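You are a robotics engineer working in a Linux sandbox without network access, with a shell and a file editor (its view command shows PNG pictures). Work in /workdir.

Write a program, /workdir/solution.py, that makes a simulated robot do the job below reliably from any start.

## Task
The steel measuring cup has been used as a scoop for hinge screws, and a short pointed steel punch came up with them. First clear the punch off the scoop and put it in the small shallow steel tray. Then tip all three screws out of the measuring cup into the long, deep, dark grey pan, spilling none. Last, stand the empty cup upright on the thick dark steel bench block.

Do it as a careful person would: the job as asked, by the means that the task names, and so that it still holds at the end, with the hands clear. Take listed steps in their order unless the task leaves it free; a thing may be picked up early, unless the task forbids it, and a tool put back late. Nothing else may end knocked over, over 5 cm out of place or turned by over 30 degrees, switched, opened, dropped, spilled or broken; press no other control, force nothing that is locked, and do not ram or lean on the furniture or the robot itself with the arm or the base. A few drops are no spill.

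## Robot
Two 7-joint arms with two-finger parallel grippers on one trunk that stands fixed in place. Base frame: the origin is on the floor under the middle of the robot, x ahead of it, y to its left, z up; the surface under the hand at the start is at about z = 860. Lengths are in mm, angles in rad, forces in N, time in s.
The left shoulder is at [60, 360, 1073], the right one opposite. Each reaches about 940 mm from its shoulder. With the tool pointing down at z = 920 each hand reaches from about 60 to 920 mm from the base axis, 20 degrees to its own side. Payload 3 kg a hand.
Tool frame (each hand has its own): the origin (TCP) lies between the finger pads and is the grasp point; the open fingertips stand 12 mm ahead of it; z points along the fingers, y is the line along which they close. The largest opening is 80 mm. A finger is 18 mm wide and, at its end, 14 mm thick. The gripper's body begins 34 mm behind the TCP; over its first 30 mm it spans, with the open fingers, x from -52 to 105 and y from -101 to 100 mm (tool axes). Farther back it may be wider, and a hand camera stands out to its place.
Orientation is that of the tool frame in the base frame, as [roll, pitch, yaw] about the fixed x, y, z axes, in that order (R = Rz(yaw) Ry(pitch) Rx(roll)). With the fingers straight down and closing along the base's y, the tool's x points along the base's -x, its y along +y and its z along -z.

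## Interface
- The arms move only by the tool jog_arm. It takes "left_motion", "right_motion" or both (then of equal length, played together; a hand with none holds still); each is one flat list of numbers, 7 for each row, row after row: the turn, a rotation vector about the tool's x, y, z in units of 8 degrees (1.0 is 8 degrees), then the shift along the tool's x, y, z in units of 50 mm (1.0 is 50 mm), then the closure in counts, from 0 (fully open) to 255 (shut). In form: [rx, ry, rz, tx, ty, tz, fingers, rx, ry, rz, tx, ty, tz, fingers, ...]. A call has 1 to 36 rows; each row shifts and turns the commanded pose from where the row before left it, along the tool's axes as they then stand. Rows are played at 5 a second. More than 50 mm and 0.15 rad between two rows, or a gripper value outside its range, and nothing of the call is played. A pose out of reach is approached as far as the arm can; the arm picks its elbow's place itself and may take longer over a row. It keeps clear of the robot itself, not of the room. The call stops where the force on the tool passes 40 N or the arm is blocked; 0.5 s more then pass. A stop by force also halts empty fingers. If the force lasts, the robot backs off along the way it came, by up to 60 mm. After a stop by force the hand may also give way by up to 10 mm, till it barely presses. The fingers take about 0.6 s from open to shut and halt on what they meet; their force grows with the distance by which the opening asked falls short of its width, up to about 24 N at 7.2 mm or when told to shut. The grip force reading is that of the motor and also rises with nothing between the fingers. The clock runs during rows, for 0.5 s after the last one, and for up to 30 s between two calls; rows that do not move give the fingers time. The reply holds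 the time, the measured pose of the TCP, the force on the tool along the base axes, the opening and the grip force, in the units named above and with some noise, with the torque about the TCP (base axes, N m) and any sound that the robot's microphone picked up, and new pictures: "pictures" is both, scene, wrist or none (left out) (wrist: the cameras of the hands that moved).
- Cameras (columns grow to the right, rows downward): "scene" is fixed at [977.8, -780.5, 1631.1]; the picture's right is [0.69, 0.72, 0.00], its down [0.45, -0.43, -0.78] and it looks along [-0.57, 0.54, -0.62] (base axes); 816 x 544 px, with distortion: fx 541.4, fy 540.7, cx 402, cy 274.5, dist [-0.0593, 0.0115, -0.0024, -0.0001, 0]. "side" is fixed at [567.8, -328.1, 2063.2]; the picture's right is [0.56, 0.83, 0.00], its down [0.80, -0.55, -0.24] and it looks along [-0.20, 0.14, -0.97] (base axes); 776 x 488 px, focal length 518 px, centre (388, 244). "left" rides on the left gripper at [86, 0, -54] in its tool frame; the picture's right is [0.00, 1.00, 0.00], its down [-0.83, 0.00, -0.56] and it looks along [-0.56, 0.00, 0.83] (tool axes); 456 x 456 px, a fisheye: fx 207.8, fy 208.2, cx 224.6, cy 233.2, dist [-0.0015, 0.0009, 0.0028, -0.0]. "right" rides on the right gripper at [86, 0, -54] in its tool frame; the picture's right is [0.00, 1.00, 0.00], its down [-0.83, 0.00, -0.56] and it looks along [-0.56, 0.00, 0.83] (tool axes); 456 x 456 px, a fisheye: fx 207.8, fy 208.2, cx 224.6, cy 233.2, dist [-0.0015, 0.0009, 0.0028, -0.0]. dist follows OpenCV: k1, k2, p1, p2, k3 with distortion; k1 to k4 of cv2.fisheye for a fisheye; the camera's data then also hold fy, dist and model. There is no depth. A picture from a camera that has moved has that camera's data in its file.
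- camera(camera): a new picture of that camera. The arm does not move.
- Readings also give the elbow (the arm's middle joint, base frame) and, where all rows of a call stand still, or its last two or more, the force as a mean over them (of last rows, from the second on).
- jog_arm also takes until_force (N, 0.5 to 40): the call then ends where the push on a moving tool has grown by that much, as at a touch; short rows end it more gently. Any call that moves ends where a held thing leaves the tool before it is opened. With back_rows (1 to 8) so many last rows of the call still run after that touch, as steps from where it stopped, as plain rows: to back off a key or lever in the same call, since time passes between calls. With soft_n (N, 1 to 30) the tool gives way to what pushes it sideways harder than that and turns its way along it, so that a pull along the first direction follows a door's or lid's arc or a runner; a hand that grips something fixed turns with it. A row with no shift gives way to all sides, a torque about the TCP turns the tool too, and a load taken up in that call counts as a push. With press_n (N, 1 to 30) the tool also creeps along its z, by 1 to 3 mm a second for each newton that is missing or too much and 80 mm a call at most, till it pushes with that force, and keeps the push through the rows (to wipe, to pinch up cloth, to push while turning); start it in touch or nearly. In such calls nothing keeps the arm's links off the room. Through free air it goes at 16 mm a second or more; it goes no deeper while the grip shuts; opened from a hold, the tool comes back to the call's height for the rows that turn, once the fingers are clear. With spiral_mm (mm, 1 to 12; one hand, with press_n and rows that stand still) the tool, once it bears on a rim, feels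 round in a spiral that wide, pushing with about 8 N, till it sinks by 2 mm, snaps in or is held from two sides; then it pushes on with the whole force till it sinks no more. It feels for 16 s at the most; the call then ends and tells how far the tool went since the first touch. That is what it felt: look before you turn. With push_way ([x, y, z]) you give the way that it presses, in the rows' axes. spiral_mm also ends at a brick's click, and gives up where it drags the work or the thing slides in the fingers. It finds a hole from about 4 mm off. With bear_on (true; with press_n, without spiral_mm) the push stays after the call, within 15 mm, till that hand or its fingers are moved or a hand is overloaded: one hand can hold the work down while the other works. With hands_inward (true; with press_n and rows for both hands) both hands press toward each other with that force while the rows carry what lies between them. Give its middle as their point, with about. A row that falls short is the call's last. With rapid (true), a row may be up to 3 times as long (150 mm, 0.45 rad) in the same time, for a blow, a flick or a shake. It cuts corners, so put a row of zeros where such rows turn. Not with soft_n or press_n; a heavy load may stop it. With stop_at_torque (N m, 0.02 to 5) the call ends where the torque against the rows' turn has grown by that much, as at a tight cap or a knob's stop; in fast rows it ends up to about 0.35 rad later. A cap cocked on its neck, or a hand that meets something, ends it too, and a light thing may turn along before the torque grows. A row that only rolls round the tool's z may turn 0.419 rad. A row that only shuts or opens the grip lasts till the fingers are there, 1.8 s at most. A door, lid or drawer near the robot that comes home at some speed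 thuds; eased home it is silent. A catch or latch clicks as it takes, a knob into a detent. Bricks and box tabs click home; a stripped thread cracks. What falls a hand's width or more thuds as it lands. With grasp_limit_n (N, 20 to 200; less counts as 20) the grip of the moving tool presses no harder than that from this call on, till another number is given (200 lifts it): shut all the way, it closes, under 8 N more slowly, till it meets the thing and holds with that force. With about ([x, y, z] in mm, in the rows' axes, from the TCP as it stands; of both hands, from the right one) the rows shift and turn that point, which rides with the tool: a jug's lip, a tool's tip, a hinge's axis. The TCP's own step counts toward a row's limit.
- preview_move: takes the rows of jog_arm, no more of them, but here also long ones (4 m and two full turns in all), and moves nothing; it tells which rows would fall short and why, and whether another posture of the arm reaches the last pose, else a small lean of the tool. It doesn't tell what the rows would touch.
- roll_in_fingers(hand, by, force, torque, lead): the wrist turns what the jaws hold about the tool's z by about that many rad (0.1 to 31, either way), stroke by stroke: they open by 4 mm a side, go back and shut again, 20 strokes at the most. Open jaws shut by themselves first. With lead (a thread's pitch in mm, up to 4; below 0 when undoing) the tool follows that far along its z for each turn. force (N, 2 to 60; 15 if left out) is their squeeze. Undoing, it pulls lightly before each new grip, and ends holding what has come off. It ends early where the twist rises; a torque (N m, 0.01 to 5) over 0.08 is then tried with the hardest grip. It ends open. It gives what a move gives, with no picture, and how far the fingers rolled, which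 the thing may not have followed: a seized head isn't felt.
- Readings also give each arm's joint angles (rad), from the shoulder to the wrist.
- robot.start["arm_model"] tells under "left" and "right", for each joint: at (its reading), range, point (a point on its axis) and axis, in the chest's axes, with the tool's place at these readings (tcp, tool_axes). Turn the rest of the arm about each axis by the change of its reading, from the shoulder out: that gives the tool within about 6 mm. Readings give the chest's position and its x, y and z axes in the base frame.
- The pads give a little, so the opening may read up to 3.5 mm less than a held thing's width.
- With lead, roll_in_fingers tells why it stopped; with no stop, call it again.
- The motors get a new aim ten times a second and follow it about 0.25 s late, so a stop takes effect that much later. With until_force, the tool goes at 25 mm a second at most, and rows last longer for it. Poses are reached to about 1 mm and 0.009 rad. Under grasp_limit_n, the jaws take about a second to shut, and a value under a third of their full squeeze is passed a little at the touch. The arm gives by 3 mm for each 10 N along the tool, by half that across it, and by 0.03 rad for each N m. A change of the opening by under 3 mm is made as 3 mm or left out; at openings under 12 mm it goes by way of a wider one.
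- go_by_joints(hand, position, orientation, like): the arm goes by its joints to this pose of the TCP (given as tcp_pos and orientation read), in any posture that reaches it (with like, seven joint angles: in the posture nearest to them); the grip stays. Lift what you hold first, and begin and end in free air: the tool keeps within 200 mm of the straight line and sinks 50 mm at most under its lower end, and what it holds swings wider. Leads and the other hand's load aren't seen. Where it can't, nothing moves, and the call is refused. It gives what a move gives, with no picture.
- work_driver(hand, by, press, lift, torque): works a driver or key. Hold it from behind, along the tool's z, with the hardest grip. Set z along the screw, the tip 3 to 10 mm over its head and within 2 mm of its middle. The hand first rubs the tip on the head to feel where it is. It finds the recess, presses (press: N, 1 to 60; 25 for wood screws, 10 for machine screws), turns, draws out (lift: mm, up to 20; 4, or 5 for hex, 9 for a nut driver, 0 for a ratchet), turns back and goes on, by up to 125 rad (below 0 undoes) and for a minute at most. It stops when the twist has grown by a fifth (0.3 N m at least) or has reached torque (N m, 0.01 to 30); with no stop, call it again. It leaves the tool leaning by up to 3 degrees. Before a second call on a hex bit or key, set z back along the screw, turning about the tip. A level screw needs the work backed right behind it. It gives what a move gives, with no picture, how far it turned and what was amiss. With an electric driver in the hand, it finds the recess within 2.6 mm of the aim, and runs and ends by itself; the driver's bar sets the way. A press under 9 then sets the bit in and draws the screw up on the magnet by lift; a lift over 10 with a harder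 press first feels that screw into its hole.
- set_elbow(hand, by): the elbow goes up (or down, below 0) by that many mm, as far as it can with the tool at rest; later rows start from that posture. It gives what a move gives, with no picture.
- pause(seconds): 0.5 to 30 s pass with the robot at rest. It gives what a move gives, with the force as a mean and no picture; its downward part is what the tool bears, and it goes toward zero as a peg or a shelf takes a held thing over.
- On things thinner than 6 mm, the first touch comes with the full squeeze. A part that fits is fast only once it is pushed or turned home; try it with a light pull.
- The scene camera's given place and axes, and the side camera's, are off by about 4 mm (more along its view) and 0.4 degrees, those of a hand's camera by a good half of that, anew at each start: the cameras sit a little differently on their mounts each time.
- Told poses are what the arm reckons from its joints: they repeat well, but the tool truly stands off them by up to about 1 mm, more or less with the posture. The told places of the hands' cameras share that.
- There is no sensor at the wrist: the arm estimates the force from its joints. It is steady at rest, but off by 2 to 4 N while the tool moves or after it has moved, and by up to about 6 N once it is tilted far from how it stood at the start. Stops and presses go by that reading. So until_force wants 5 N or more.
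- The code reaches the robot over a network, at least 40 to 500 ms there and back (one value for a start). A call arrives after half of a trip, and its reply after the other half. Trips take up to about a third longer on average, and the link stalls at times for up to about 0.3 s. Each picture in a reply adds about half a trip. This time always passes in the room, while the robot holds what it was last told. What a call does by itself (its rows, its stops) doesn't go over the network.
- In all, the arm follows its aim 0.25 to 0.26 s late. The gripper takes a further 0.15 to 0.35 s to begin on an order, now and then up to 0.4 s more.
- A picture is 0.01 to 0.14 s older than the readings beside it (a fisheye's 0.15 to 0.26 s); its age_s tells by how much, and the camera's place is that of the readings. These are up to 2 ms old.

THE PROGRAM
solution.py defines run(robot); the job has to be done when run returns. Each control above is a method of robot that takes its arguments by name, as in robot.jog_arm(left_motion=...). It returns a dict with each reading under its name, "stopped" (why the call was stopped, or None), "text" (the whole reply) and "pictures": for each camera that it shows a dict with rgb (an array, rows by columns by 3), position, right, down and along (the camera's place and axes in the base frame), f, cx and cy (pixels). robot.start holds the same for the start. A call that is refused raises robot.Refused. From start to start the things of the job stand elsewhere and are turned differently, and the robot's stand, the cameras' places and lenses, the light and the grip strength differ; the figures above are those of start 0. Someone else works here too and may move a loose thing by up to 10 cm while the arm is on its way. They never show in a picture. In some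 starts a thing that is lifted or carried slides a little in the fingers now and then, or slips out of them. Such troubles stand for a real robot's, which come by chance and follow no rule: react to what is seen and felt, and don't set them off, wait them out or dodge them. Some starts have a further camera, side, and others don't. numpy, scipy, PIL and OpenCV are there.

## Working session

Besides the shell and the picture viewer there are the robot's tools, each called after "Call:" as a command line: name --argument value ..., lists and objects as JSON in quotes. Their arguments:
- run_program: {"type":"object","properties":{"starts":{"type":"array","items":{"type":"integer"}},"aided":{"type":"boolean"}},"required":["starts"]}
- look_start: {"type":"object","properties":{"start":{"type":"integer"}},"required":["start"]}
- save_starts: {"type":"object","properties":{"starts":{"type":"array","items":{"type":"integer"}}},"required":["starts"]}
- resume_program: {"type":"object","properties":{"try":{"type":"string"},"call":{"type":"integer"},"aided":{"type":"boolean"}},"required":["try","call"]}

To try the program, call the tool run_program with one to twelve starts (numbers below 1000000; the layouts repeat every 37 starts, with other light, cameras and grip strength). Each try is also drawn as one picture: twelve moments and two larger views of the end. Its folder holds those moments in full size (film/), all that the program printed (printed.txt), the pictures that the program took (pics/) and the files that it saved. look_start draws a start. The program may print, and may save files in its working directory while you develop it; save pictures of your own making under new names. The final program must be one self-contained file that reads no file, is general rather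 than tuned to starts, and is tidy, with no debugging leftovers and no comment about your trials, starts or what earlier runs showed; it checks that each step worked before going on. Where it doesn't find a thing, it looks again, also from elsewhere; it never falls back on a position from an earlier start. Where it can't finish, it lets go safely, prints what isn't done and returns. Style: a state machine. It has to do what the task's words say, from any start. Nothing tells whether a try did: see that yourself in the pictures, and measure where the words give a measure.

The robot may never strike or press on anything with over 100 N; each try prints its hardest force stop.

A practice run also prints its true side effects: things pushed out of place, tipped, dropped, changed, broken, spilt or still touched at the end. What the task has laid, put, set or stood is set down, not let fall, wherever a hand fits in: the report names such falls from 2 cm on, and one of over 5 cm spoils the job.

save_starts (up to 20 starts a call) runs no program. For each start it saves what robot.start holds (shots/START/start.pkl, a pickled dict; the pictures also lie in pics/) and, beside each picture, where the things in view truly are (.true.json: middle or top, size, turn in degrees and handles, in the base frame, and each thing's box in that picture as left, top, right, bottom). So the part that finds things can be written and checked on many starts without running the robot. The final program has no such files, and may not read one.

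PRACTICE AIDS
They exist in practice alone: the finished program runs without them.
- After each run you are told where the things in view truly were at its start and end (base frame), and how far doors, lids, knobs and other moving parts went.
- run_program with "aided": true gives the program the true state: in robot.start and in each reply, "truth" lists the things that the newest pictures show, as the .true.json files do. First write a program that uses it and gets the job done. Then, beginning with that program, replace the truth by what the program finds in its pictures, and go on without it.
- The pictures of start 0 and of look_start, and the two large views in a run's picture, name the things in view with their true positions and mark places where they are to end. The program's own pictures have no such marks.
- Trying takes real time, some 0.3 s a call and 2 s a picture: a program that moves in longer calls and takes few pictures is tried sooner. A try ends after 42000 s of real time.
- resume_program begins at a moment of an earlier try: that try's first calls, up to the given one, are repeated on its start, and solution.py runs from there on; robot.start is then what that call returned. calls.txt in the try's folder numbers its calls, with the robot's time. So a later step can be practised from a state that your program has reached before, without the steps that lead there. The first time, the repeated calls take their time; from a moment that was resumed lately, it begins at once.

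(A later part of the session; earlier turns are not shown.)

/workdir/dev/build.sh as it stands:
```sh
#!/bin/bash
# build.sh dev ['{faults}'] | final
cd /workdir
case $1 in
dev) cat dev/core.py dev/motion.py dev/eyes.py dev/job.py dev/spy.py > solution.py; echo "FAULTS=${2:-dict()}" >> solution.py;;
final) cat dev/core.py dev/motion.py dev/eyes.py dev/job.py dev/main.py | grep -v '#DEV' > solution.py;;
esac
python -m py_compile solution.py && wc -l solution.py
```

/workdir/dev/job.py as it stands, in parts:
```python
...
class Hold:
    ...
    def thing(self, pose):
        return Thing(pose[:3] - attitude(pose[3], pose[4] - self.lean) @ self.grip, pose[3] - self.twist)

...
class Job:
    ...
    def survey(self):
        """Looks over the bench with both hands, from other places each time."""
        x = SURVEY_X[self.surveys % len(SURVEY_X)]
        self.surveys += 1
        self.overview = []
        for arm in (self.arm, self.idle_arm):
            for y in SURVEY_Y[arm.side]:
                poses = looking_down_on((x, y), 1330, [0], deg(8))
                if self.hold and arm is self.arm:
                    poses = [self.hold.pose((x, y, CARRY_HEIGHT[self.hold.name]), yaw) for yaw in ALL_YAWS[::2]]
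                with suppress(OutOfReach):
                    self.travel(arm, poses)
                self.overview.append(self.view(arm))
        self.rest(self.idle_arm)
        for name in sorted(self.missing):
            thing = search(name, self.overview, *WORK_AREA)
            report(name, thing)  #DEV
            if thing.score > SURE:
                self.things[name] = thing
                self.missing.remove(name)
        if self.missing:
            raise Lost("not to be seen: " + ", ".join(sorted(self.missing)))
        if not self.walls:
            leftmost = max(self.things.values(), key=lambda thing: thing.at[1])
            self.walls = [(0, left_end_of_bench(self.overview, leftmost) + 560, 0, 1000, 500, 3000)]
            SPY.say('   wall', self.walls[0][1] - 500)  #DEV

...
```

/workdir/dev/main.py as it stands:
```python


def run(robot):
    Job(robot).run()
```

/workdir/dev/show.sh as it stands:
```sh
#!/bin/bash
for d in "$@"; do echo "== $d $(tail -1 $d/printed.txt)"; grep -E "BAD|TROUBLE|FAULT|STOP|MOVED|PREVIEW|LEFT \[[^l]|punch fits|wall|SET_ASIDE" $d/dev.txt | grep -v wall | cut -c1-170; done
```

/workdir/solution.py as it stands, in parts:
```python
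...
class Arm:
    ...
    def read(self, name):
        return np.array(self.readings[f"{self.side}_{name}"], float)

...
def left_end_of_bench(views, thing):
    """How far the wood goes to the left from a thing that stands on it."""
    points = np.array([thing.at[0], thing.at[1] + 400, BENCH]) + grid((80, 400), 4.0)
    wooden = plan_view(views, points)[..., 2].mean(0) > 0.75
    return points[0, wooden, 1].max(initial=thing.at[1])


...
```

Call:
run_program --starts '[1002,188,207,185,199,200,210]' --aided true

```text
start 1002: the program ran to its end; ended at 193 s after 100 calls; force stops 0; side effects: none; picture: runs/022_start1002/film.png
truly, at the start (base frame, mm): centre punch middle [652.0, 299.0, 918.0], turned -91.0 degrees; screw tray middle [860.0, -38.0, 869.0], turned 9.0 degrees; measuring cup middle [650.0, 342.0, 886.0], turned 90.0 degrees; degreasing pan middle [596.0, -47.0, 895.0], turned -50.0 degrees; hinge screw middle [640.0, 312.0, 870.0], turned -90.0 degrees; hinge screw middle [640.0, 288.0, 870.0], turned -90.0 degrees; hinge screw middle [662.0, 300.0, 870.0], turned -90.0 degrees; steel bench block middle [620.0, -294.0, 885.0], turned -129.0 degrees
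truly, at the end (base frame, mm): centre punch middle [862.0, -40.0, 869.0], turned -115.0 degrees; screw tray middle [860.0, -38.0, 869.0], turned 9.0 degrees; measuring cup middle [572.0, -296.0, 936.0], turned -180.0 degrees; degreasing pan middle [596.0, -47.0, 895.0], turned -50.0 degrees; hinge screw middle [603.0, -1.0, 868.0], turned -99.0 degrees; hinge screw middle [543.0, -1.0, 868.0], turned -162.0 degrees; hinge screw middle [538.0, -26.0, 868.0], turned -155.0 degrees; steel bench block middle [620.0, -294.0, 885.0], turned -129.0 degrees; vice screw bar middle [425.0, -800.0, 906.0], turned to 0.0 degrees (shut 0.0, open 200.0); vice jaw middle [499.0, -800.0, 930.0], slid to 0.0 (shut 0.0, open 80.0)
truly, parts that move: vice screw bar turns from 0 (shut) to 200 (open) degrees: 0 at the start, 0 to 0 on the way, 0 at the end; vice jaw slides from 0 (shut) to 80 (open) mm: 0 at the start, 0 to 0 on the way, 0 at the end; left bench drawer slides from 0 (shut) to 320 (open) mm: 0 at the start, 0 to 0 on the way, 0 at the end; locker box door stop turns from -45 (shut) to 60 (open) degrees: 40 at the start, 40 to 40 on the way, 40 at the end; left fixing tab turns from 0 (shut) to 60 (open) degrees: 50 at the start, 50 to 50 on the way, 50 at the end; middle bench drawer slides from 0 (shut) to 320 (open) mm: 0 at the start, 0 to 0 on the way, 0 at the end; locker box door lock barrel turns from 0 (shut) to 360 (open) degrees: -0 at the start, -0 to -0 on the way, -0 at the end; locker box hinge turns from 0 (shut) to 95 (open) degrees: 0 at the start, 0 to 0 on the way, 0 at the end
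The job is done.

start 188: the program ran to its end; ended at 169 s after 100 calls; force stops 0; side effects: none; picture: runs/022_start188/film.png
truly, at the start (base frame, mm): centre punch middle [652.0, 299.0, 918.0], turned -91.0 degrees; screw tray middle [860.0, -38.0, 869.0], turned 9.0 degrees; measuring cup middle [650.0, 342.0, 886.0], turned 90.0 degrees; degreasing pan middle [596.0, -47.0, 895.0], turned -50.0 degrees; hinge screw middle [640.0, 312.0, 870.0], turned -90.0 degrees; hinge screw middle [640.0, 288.0, 870.0], turned -90.0 degrees; hinge screw middle [662.0, 300.0, 870.0], turned -90.0 degrees; steel bench block middle [620.0, -294.0, 885.0], turned -129.0 degrees
truly, at the end (base frame, mm): centre punch middle [862.0, -41.0, 869.0], turned -114.0 degrees; screw tray middle [860.0, -38.0, 869.0], turned 9.0 degrees; measuring cup middle [579.0, -295.0, 936.0], turned -179.0 degrees; degreasing pan middle [596.0, -47.0, 895.0], turned -50.0 degrees; hinge screw middle [590.0, -32.0, 868.0], turned -29.0 degrees; hinge screw middle [667.0, -70.0, 868.0], turned 10.0 degrees; hinge screw middle [587.0, 26.0, 868.0], turned -97.0 degrees; steel bench block middle [620.0, -294.0, 885.0], turned -129.0 degrees; vice screw bar middle [425.0, -800.0, 906.0], turned to 0.0 degrees (shut 0.0, open 200.0); vice jaw middle [499.0, -800.0, 930.0], slid to 0.0 (shut 0.0, open 80.0)
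truly, parts that move: vice screw bar turns from 0 (shut) to 200 (open) degrees: 0 at the start, 0 to 0 on the way, 0 at the end; vice jaw slides from 0 (shut) to 80 (open) mm: 0 at the start, 0 to 0 on the way, 0 at the end; left bench drawer slides from 0 (shut) to 320 (open) mm: 0 at the start, 0 to 0 on the way, 0 at the end; locker box door stop turns from -45 (shut) to 60 (open) degrees: 40 at the start, 40 to 40 on the way, 40 at the end; left fixing tab turns from 0 (shut) to 60 (open) degrees: 50 at the start, 50 to 50 on the way, 50 at the end; middle bench drawer slides from 0 (shut) to 320 (open) mm: 0 at the start, 0 to 0 on the way, 0 at the end; locker box door lock barrel turns from 0 (shut) to 360 (open) degrees: -0 at the start, -0 to -0 on the way, -0 at the end; locker box hinge turns from 0 (shut) to 95 (open) degrees: 0 at the start, 0 to 0 on the way, 0 at the end
The job is done.

start 207: the program ran to its end; ended at 162 s after 98 calls; force stops 0; side effects: none; picture: runs/022_start207/film.png
truly, at the start (base frame, mm): centre punch middle [601.0, 349.0, 918.0], turned -91.0 degrees; screw tray middle [856.0, 19.0, 869.0], turned 64.0 degrees; measuring cup middle [600.0, 392.0, 886.0], turned 90.0 degrees; degreasing pan middle [620.0, 158.0, 895.0], turned -105.0 degrees; hinge screw middle [590.0, 362.0, 870.0], turned -90.0 degrees; steel bench block middle [568.0, -353.0, 885.0], turned -69.0 degrees; screwdriver middle [807.0, -106.0, 872.0], turned -10.0 degrees; steel offcut middle [725.0, -297.0, 866.0], turned -85.0 degrees
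truly, at the end (base frame, mm): centre punch middle [858.0, 23.0, 869.0], turned -61.0 degrees; screw tray middle [856.0, 19.0, 869.0], turned 64.0 degrees; measuring cup middle [519.0, -354.0, 936.0], turned -180.0 degrees; degreasing pan middle [620.0, 158.0, 895.0], turned -105.0 degrees; hinge screw middle [620.0, 262.0, 868.0], turned 102.0 degrees; hinge screw middle [606.0, 254.0, 868.0], turned -8.0 degrees; hinge screw middle [640.0, 237.0, 870.0], turned 126.0 degrees; steel bench block middle [568.0, -353.0, 885.0], turned -69.0 degrees; vice screw bar middle [375.0, -750.0, 906.0], turned to 0.0 degrees (shut 0.0, open 200.0); vice jaw middle [450.0, -750.0, 930.0], slid to 0.0 (shut 0.0, open 80.0)
truly, parts that move: vice jaw slides from 0 (shut) to 80 (open) mm: 0 at the start, 0 to 0 on the way, 0 at the end; vice screw bar turns from 0 (shut) to 200 (open) degrees: 0 at the start, 0 to 0 on the way, 0 at the end; locker box door lock barrel turns from 0 (shut) to 360 (open) degrees: -0 at the start, -0 to -0 on the way, -0 at the end; locker box door stop turns from -45 (shut) to 60 (open) degrees: 40 at the start, 40 to 40 on the way, 40 at the end; left fixing tab turns from 0 (shut) to 60 (open) degrees: 50 at the start, 50 to 50 on the way, 50 at the end; locker box hinge turns from 0 (shut) to 95 (open) degrees: 0 at the start, 0 to 0 on the way, 0 at the end; right fixing tab turns from 0 (shut) to 60 (open) degrees: 50 at the start, 50 to 50 on the way, 50 at the end; middle bench drawer slides from 0 (shut) to 320 (open) mm: 0 at the start, 0 to 0 on the way, 0 at the end
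The job is done.

start 185: the program ran to its end; ended at 168 s after 100 calls; force stops 0; side effects: none; picture: runs/022_start185/film.png
truly, at the start (base frame, mm): centre punch middle [452.0, 249.0, 918.0], turned -91.0 degrees; screw tray middle [701.0, -41.0, 869.0], turned -100.0 degrees; measuring cup middle [450.0, 292.0, 886.0], turned 90.0 degrees; degreasing pan middle [415.0, -12.0, 895.0], turned -114.0 degrees; hinge screw middle [440.0, 262.0, 870.0], turned -90.0 degrees; hinge screw middle [440.0, 238.0, 870.0], turned -90.0 degrees; steel bench block middle [429.0, -535.0, 885.0], turned 43.0 degrees; left fixing tab middle [922.0, 170.0, 1125.0], turned to 50.0 degrees (shut 0.0, open 60.0); locker box door stop middle [833.0, 208.0, 985.0], turned to 40.0 degrees (shut -45.0, open 60.0); locker box door panel middle [685.0, 276.0, 870.0], turned -92.0 degrees; spare locker key middle [610.0, 65.0, 862.0], turned -20.0 degrees; right fixing tab middle [922.0, -60.0, 1125.0], turned to 50.0 degrees (shut 0.0, open 60.0); screwdriver middle [657.0, -206.0, 872.0], turned -10.0 degrees; steel offcut middle [575.0, -397.0, 866.0], turned -85.0 degrees; locker box hinge middle [834.0, -55.0, 985.0], turned to 0.0 degrees (shut 0.0, open 95.0)
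truly, at the end (base frame, mm): centre punch middle [706.0, -40.0, 869.0], turned -45.0 degrees; screw tray middle [701.0, -41.0, 869.0], turned -100.0 degrees; measuring cup middle [417.0, -496.0, 936.0], turned 105.0 degrees; degreasing pan middle [415.0, -12.0, 895.0], turned -114.0 degrees; hinge screw middle [433.0, 89.0, 870.0], turned 55.0 degrees; hinge screw middle [425.0, 22.0, 868.0], turned -83.0 degrees; hinge screw middle [437.0, 30.0, 868.0], turned -176.0 degrees; steel bench block middle [429.0, -535.0, 885.0], turned 43.0 degrees; vice jaw middle [299.0, -850.0, 930.0], slid to 0.0 (shut 0.0, open 80.0); vice screw bar middle [225.0, -850.0, 906.0], turned to 0.0 degrees (shut 0.0, open 200.0)
truly, parts that move: left fixing tab turns from 0 (shut) to 60 (open) degrees: 50 at the start, 50 to 50 on the way, 50 at the end; locker box door stop turns from -45 (shut) to 60 (open) degrees: 40 at the start, 40 to 40 on the way, 40 at the end; right fixing tab turns from 0 (shut) to 60 (open) degrees: 50 at the start, 50 to 50 on the way, 50 at the end; locker box hinge turns from 0 (shut) to 95 (open) degrees: 0 at the start, 0 to 0 on the way, 0 at the end; vice jaw slides from 0 (shut) to 80 (open) mm: 0 at the start, 0 to 0 on the way, 0 at the end; vice screw bar turns from 0 (shut) to 200 (open) degrees: 0 at the start, 0 to 0 on the way, 0 at the end; left bench drawer slides from 0 (shut) to 320 (open) mm: 0 at the start, 0 to 0 on the way, 0 at the end; middle bench drawer slides from 0 (shut) to 320 (open) mm: 0 at the start, 0 to 0 on the way, 0 at the end
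The job is done.

start 199: the program ran to its end; ended at 228 s after 140 calls; force stops 0; side effects: none; picture: runs/022_start199/film.png
truly, at the start (base frame, mm): centre punch middle [401.0, 249.0, 918.0], turned -91.0 degrees; screw tray middle [564.0, -90.0, 869.0], turned 147.0 degrees; measuring cup middle [400.0, 292.0, 886.0], turned 90.0 degrees; degreasing pan middle [347.0, -73.0, 895.0], turned -124.0 degrees; hinge screw middle [390.0, 238.0, 870.0], turned -90.0 degrees; steel bench block middle [487.0, -525.0, 885.0], turned 9.0 degrees; steel offcut middle [525.0, -397.0, 866.0], turned -85.0 degrees; screwdriver middle [607.0, -206.0, 872.0], turned -10.0 degrees; left fixing tab middle [872.0, 170.0, 1125.0], turned to 50.0 degrees (shut 0.0, open 60.0); locker box door stop middle [783.0, 208.0, 985.0], turned to 40.0 degrees (shut -45.0, open 60.0); ball-peen hammer middle [674.0, -296.0, 873.0], turned -2.0 degrees; steel offcut middle [760.0, -420.0, 866.0], turned -60.0 degrees; kinked steel strip middle [740.0, -478.0, 862.0], turned -90.0 degrees; locker box hinge middle [784.0, -55.0, 985.0], turned to 0.0 degrees (shut 0.0, open 95.0); right fixing tab middle [872.0, -60.0, 1125.0], turned to 50.0 degrees (shut 0.0, open 60.0)
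truly, at the end (base frame, mm): centre punch middle [568.0, -91.0, 869.0], turned -88.0 degrees; screw tray middle [564.0, -90.0, 869.0], turned 147.0 degrees; measuring cup middle [461.0, -493.0, 936.0], turned 120.0 degrees; degreasing pan middle [347.0, -73.0, 895.0], turned -123.0 degrees; hinge screw middle [413.0, -7.0, 868.0], turned -21.0 degrees; hinge screw middle [355.0, -42.0, 870.0], turned 158.0 degrees; hinge screw middle [339.0, -21.0, 868.0], turned 117.0 degrees; steel bench block middle [487.0, -525.0, 885.0], turned 9.0 degrees; vice jaw middle [250.0, -850.0, 930.0], slid to 0.0 (shut 0.0, open 80.0); vice screw bar middle [175.0, -850.0, 906.0], turned to 0.0 degrees (shut 0.0, open 200.0)
truly, parts that move: left fixing tab turns from 0 (shut) to 60 (open) degrees: 50 at the start, 50 to 50 on the way, 50 at the end; locker box door stop turns from -45 (shut) to 60 (open) degrees: 40 at the start, 40 to 40 on the way, 40 at the end; locker box hinge turns from 0 (shut) to 95 (open) degrees: 0 at the start, 0 to 0 on the way, 0 at the end; right fixing tab turns from 0 (shut) to 60 (open) degrees: 50 at the start, 50 to 50 on the way, 50 at the end; bent end of the strip turns from 0 (shut) to 60 (open) degrees: 35 at the start, 35 to 35 on the way, 35 at the end; bench grinder wheels turns from 0 (shut) to 180 (open) degrees: 0 at the start, 0 to 0 on the way, 0 at the end; vice jaw slides from 0 (shut) to 80 (open) mm: 0 at the start, 0 to 0 on the way, 0 at the end; vice screw bar turns from 0 (shut) to 200 (open) degrees: 0 at the start, 0 to 0 on the way, 0 at the end
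TAKE_CUP: the left hand has lost what it held
The job is done.

start 200: the program ran to its end; ended at 160 s after 100 calls; force stops 0; side effects: none; picture: runs/022_start200/film.png
truly, at the start (base frame, mm): centre punch middle [401.0, 249.0, 918.0], turned -91.0 degrees; screw tray middle [691.0, 9.0, 869.0], turned 82.0 degrees; measuring cup middle [400.0, 292.0, 886.0], turned 90.0 degrees; degreasing pan middle [344.0, -30.0, 895.0], turned 85.0 degrees; hinge screw middle [390.0, 262.0, 870.0], turned -90.0 degrees; steel bench block middle [369.0, -528.0, 885.0], turned 106.0 degrees; right fixing tab middle [872.0, -60.0, 1125.0], turned to 50.0 degrees (shut 0.0, open 60.0); locker box hinge middle [784.0, -55.0, 985.0], turned to 0.0 degrees (shut 0.0, open 95.0); screwdriver middle [607.0, -206.0, 872.0], turned -10.0 degrees; left fixing tab middle [872.0, 170.0, 1125.0], turned to 50.0 degrees (shut 0.0, open 60.0); ball-peen hammer middle [674.0, -296.0, 873.0], turned -2.0 degrees; locker box door stop middle [783.0, 208.0, 985.0], turned to 40.0 degrees (shut -45.0, open 60.0); steel offcut middle [525.0, -397.0, 866.0], turned -85.0 degrees; steel offcut middle [760.0, -420.0, 866.0], turned -60.0 degrees; kinked steel strip middle [740.0, -478.0, 862.0], turned -90.0 degrees
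truly, at the end (base frame, mm): centre punch middle [684.0, 1.0, 869.0], turned 138.0 degrees; screw tray middle [691.0, 9.0, 869.0], turned 82.0 degrees; measuring cup middle [344.0, -491.0, 936.0], turned 120.0 degrees; degreasing pan middle [344.0, -30.0, 895.0], turned 85.0 degrees; hinge screw middle [365.0, 24.0, 870.0], turned 58.0 degrees; hinge screw middle [327.0, 42.0, 868.0], turned 167.0 degrees; hinge screw middle [356.0, 5.0, 868.0], turned 158.0 degrees; steel bench block middle [369.0, -528.0, 885.0], turned 106.0 degrees; vice jaw middle [250.0, -850.0, 930.0], slid to 0.0 (shut 0.0, open 80.0); vice screw bar middle [175.0, -850.0, 906.0], turned to 0.0 degrees (shut 0.0, open 200.0)
truly, parts that move: right fixing tab turns from 0 (shut) to 60 (open) degrees: 50 at the start, 50 to 50 on the way, 50 at the end; locker box hinge turns from 0 (shut) to 95 (open) degrees: 0 at the start, 0 to 0 on the way, 0 at the end; left fixing tab turns from 0 (shut) to 60 (open) degrees: 50 at the start, 50 to 50 on the way, 50 at the end; locker box door stop turns from -45 (shut) to 60 (open) degrees: 40 at the start, 40 to 40 on the way, 40 at the end; bent end of the strip turns from 0 (shut) to 60 (open) degrees: 35 at the start, 35 to 35 on the way, 35 at the end; bench grinder wheels turns from 0 (shut) to 180 (open) degrees: 0 at the start, 0 to 0 on the way, 0 at the end; vice jaw slides from 0 (shut) to 80 (open) mm: 0 at the start, 0 to 0 on the way, 0 at the end; vice screw bar turns from 0 (shut) to 200 (open) degrees: 0 at the start, 0 to 0 on the way, 0 at the end
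The job is done.

start 210: the program ran to its end; ended at 162 s after 97 calls; force stops 0; side effects: none; picture: runs/022_start210/film.png
truly, at the start (base frame, mm): centre punch middle [351.0, 249.0, 918.0], turned -91.0 degrees; screw tray middle [562.0, -79.0, 869.0], turned -44.0 degrees; measuring cup middle [350.0, 292.0, 886.0], turned 90.0 degrees; degreasing pan middle [289.0, 7.0, 895.0], turned 168.0 degrees; hinge screw middle [340.0, 238.0, 870.0], turned -90.0 degrees; hinge screw middle [362.0, 250.0, 870.0], turned -90.0 degrees; steel bench block middle [363.0, -327.0, 885.0], turned 108.0 degrees; left fixing tab middle [822.0, 170.0, 1125.0], turned to 50.0 degrees (shut 0.0, open 60.0); locker box door stop middle [733.0, 208.0, 985.0], turned to 40.0 degrees (shut -45.0, open 60.0); right fixing tab middle [822.0, -60.0, 1125.0], turned to 50.0 degrees (shut 0.0, open 60.0); locker box door panel middle [585.0, 276.0, 870.0], turned -92.0 degrees; locker box hinge middle [734.0, -55.0, 985.0], turned to 0.0 degrees (shut 0.0, open 95.0); spare locker key middle [510.0, 65.0, 862.0], turned -20.0 degrees; screwdriver middle [557.0, -206.0, 872.0], turned -10.0 degrees
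truly, at the end (base frame, mm): centre punch middle [557.0, -79.0, 869.0], turned 80.0 degrees; screw tray middle [562.0, -79.0, 869.0], turned -44.0 degrees; measuring cup middle [337.0, -300.0, 936.0], turned 136.0 degrees; degreasing pan middle [289.0, 7.0, 895.0], turned 168.0 degrees; hinge screw middle [352.0, 20.0, 868.0], turned -123.0 degrees; hinge screw middle [354.0, -33.0, 868.0], turned 171.0 degrees; hinge screw middle [307.0, 12.0, 868.0], turned 118.0 degrees; steel bench block middle [363.0, -327.0, 885.0], turned 108.0 degrees; vice jaw middle [200.0, -850.0, 930.0], slid to 0.0 (shut 0.0, open 80.0); vice screw bar middle [125.0, -850.0, 906.0], turned to 0.0 degrees (shut 0.0, open 200.0); locker box door panel middle [585.0, 276.0, 870.0], turned -92.0 degrees
truly, parts that move: left fixing tab turns from 0 (shut) to 60 (open) degrees: 50 at the start, 50 to 50 on the way, 50 at the end; locker box door stop turns from -45 (shut) to 60 (open) degrees: 40 at the start, 40 to 40 on the way, 40 at the end; right fixing tab turns from 0 (shut) to 60 (open) degrees: 50 at the start, 50 to 50 on the way, 50 at the end; locker box hinge turns from 0 (shut) to 95 (open) degrees: 0 at the start, 0 to 0 on the way, 0 at the end; bent end of the strip turns from 0 (shut) to 60 (open) degrees: 35 at the start, 35 to 35 on the way, 35 at the end; bench grinder wheels turns from 0 (shut) to 180 (open) degrees: 0 at the start, 0 to 0 on the way, 0 at the end; vice jaw slides from 0 (shut) to 80 (open) mm: 0 at the start, 0 to 0 on the way, 0 at the end; vice screw bar turns from 0 (shut) to 200 (open) degrees: 0 at the start, 0 to 0 on the way, 0 at the end
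The job is done.
```

```bash
cd /workdir && dev/show.sh runs/022_*; grep -h "plan " runs/022_*/dev.txt | cut -c1-140; grep -v "track " runs/022_start199/dev.txt | sed -n '/TAKE_CUP/,$p' | cut -c1-160 | head -70
```

```text
== runs/022_start1002 The job is done.
  42.1       punch fits cup 0.68
  97.4       punch fits tray 0.69
== runs/022_start185 The job is done.
  37.7       punch fits cup 0.67
  79.2       punch fits tray 0.68
== runs/022_start188 The job is done.
  37.0       punch fits cup 0.7
  84.5       punch fits tray 0.62
== runs/022_start199 The job is done.
  38.5       punch fits cup 0.67
  81.2       punch fits tray 0.73
 101.8    STOP [look cup] stopped in row 4 (left hand): the held thing left the tool; the commanded pose is now the measured one [401.0, 320.1, 989.0] 0.0
 101.8    TROUBLE the left hand has lost what it held
== runs/022_start200 The job is done.
  36.1       punch fits cup 0.68
  74.4       punch fits tray 0.64
== runs/022_start207 The job is done.
  33.0       punch fits cup 0.63
  78.5       punch fits tray 0.79
== runs/022_start210 The job is done.
  35.1       punch fits cup 0.65
  80.5       punch fits tray 0.74
   0.0    plan left  cost 13.6 rank 13.6 [ 0.  0.  0.  0.  0.  0.  0. 13.] [-0. -0.  0.  0.] 8.0
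  42.1    plan left  cost 23.1 rank 28.7 [ 2.  0.  0.  3. 13.  5.  0.  0.] [ -0. 269. 179. 154.] 33.0
  68.3    plan left  cost 21.9 rank 22.0 [ 1.  0.  0.  3. 13.  4.  0.  0.] [179. 166. 154. 154.] 33.0
   0.0    plan left  cost 33.6 rank 33.6 [ 0.  0.  0.  0.  0.  0.  0. 33.] [0. 0. 0. 0.] 8.0
  37.0    plan left  cost 23.6 rank 29.2 [ 2.  0.  0.  5. 13.  4.  0.  0.] [ -0. -90. 180. 155.] 33.0
  59.8    plan left  cost 22.6 rank 22.8 [ 1.  0.  0.  5. 13.  3.  0.  0.] [-180. -192.  155.  155.] 33.0
 188.5    plan left  cost 38.2 rank 38.2 [ 2.  0.  0. 37.  0.  0.  0.  0.] [-120. -180.  120.  120.] 45.0
   0.0    plan left  cost 85.1 rank inf [ 0.  0.  0.  0.  0.  0.  0. 85.] [0. 0. 0. 0.] 8.0
  33.0    plan left  cost 41.0 rank 46.5 [ 2.  0.  0. 25. 13.  1.  0.  0.] [ -0. 269. 179. 209.] 33.0
  57.2    plan left  cost 40.4 rank 40.4 [ 1.  0.  0. 26. 13.  0.  0.  0.] [179. 194. 209. 209.] 33.0
   0.0    plan left  cost 80.4 rank inf [ 0.  0.  0.  0.  0.  0.  0. 80.] [-0. -0.  0.  0.] 8.0
  80.5    plan left  cost 26.1 rank 26.1 [ 1.  0. 25.  0.  0.  0.  0.  0.] [-10.  39.  89.  89.] 45.0
  81.2 TAKE_CUP
  87.2    err cup [-1.   0.5  0. ] -1 score 0.92
  92.7    err cup [ 1.  -0.5  0. ] 1 score 0.77
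  99.1    pinch cup 18.0
 101.8    STOP [look cup] stopped in row 4 (left hand): the held thing left the tool; the commanded pose is now the measured one [401.0, 320.1, 989.0] 0.0
 101.8    TROUBLE the left hand has lost what it held
 103.5 TAKE_SCREW
 107.2    LEFT [look cup] measuring cup [401.0, 318.0, 886.0] 99.0 tilt 0
 107.2    err cup [1.5 0.1 0. ] 1 score 0.80
 112.8    err cup [ 1.5 -0.9  0. ] 1 score 0.81
 118.6    true screw [spot screw] [399.0, 304.0, 868.0]
 118.6    true screw [spot screw] [408.0, 298.0, 868.0]
 118.6    true screw [spot screw] [403.0, 283.0, 868.0]
 118.6    screws []
 124.0    true screw [spot screw] [408.0, 298.0, 868.0]
 124.0    screws []
 128.6    true screw [spot screw] [408.0, 298.0, 868.0]
 128.6    true screw [spot screw] [403.0, 283.0, 868.0]
 128.6    screws []
 134.8    true screw [spot screw] [408.0, 298.0, 868.0]
 134.8    true screw [spot screw] [403.0, 283.0, 868.0]
 134.8    screws []
 139.5    true screw [spot screw] [408.0, 298.0, 868.0]
 139.5    true screw [spot screw] [403.0, 283.0, 868.0]
 139.5    screws []
 139.5 TAKE_CUP
 143.2    err cup [2.5 0.1 0. ] 2 score 0.88
 148.8    err cup [ 2.5 -1.9  0. ] 2 score 0.80
 155.0    pinch cup 18.0
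 158.9    inhand [lifted cup] cup [2.  1.7 0.6] tilt 1 dyaw -1 open 18.0 23.6
 158.9 TIP_CUP
 168.0    inhand [look pan] cup [ 2.7  0.6 -0.1] tilt 0 dyaw -1 open 18.0 23.8
 168.0    err pan [7. 0. 0.] 1 score 0.61
 172.5    inhand [look pan] cup [ 9.5  0.6 20.7] tilt 25 dyaw -1 open 17.7 23.7
 172.5    err pan [7. 0. 0.] 1 score 0.70
 180.6    heard thud
 188.5    inhand [upright] cup [ 2.5  0.9 -1. ] tilt 0 dyaw -1 open 18.3 24.3
 188.5    floor marks 0.021388281
 188.5 STAND_CUP
 188.5    plan left  cost 38.2 rank 38.2 [ 2.  0.  0. 37.  0.  0.  0.  0.] [-120. -180.  120.  120.] 45.0
 199.8    inhand [look block] cup [ 2.6  1.6 -0.9] tilt 0 dyaw 0 open 18.3 23.6
 199.8    err block [-3. -6.  0.] 0 score 0.92
 204.3 down dz=0.8
 209.9    LEFT [look cup] measuring cup [461.0, -493.0, 936.0] 120.0 tilt 0
 209.9    err cup [ 2.8 -3.2  0. ] 0 score 0.70
 209.9 INSPECT_PAN
 218.8    err pan [ 5. -2.  0.] 0 score 0.82
 220.9    true screw [end pan] [413.0, -7.0, 868.0]
 220.9    true screw [end pan] [355.0, -42.0, 870.0]
 220.9    true screw [end pan] [339.0, -21.0, 868.0]
 220.9    floor marks 0.44774973
 220.9 FINISH
```

```bash
cd /workdir && grep -H "MOVED" runs/*/dev.txt | cut -c1-190 | head -30; echo; grep -l "left the tool" runs/*/dev.txt | wc -l; ls runs/*/dev.txt | wc -l; grep -H "left the tool" runs/*/dev.txt | sed 's/stopped in.*measured one//' | cut -c1-140
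```

```text
runs/009_start2/dev.txt: 154.8    MOVED [look cup 1] measuring cup [498.0, -192.0, 886.0] 126.0 -> [524.0, -110.0, 886.0] 125.0 tilt 0
runs/009_start51/dev.txt:  39.4    MOVED [lifted punch] measuring cup [400.0, 292.0, 886.0] 90.0 -> [401.0, 296.0, 886.0] 89.0 tilt 0
runs/014_start11/dev.txt:  95.6    MOVED [look cup] measuring cup [400.0, 292.0, 886.0] 90.0 -> [407.0, 294.0, 886.0] 93.0 tilt 0
runs/014_start12/dev.txt:  84.6    MOVED [spot punch] degreasing pan [357.0, -24.0, 895.0] 70.0 -> [367.0, -81.0, 895.0] 70.0 tilt 0
runs/015_start24/dev.txt: 130.0    MOVED [look cup] measuring cup [450.0, 143.0, 886.0] 90.0 -> [446.0, 144.0, 886.0] 90.0 tilt 0
runs/015_start24/dev.txt: 182.2    MOVED [look cup] measuring cup [446.0, 144.0, 886.0] 90.0 -> [440.0, 148.0, 886.0] 89.0 tilt 0
runs/016_start31/dev.txt:  53.6    MOVED [lifted punch] measuring cup [400.0, 342.0, 886.0] 90.0 -> [400.0, 333.0, 886.0] 91.0 tilt 0
runs/016_start34/dev.txt:  68.0    MOVED [lifted punch] measuring cup [450.0, 242.0, 886.0] 90.0 -> [450.0, 234.0, 886.0] 90.0 tilt 0
runs/018_start33/dev.txt: 118.5    MOVED [look pan] degreasing pan [361.0, 44.0, 895.0] 42.0 -> [360.0, 28.0, 895.0] 41.0 tilt 0

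8
63
runs/009_start2/dev.txt: 138.2    STOP [STAND_CUP]  [ 514.3   37.9 1008.1] 17.8
runs/009_start46/dev.txt:  83.5    STOP [look cup 1]  [399.6 319.2 924.7] 17.7
runs/009_start46/dev.txt: 103.0    STOP [look cup 1]  [397.1 330.1 925. ] 17.7
runs/009_start48/dev.txt:  67.9    STOP [look cup 1]  [400.3 318.9 925.1] 18.0
runs/009_start51/dev.txt:  77.8    STOP [look cup 1]  [401.3 323.5 924.8] 17.9
runs/012_start7/dev.txt:  83.6    STOP [look cup 1]  [450.3 319.2 924.9] 17.7
runs/016_start30/dev.txt: 115.5    STOP [TIP_CUP]  [388.5, 203.8, 1000.1] 0.0
runs/018_start7/dev.txt: 382.5    STOP [look cup]  [663.0, 110.4, 996.5] 0.0
runs/022_start199/dev.txt: 101.8    STOP [look cup]  [401.0, 320.1, 989.0] 0.0
```

```bash
cd /workdir && python - <<'E'
def sub(path, a, b):
    s=open(path).read()
    assert s.count(a)==1,(path,a,s.count(a))
    open(path,'w').write(s.replace(a,b))
sub('dev/job.py','''            leftmost = max(self.things.values(), key=lambda thing: thing.at[1])
            self.walls = [(0, left_end_of_bench(self.overview, leftmost) + 560, 0, 1000, 500, 3000)]
''','''            # Tall furniture stands just past the left end of the bench.
            leftmost = max(self.things.values(), key=lambda thing: thing.at[1])
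            wall = left_end_of_bench(self.overview, leftmost) + 65
            self.walls = [(0, wall + 500, 0, 1000, 500, 3000)]
''')
E
dev/build.sh final && awk 'length>120' solution.py; grep -c "SPY\|#DEV" solution.py; cp solution.py dev/final_023.py
```

```text
1120 solution.py
0
```

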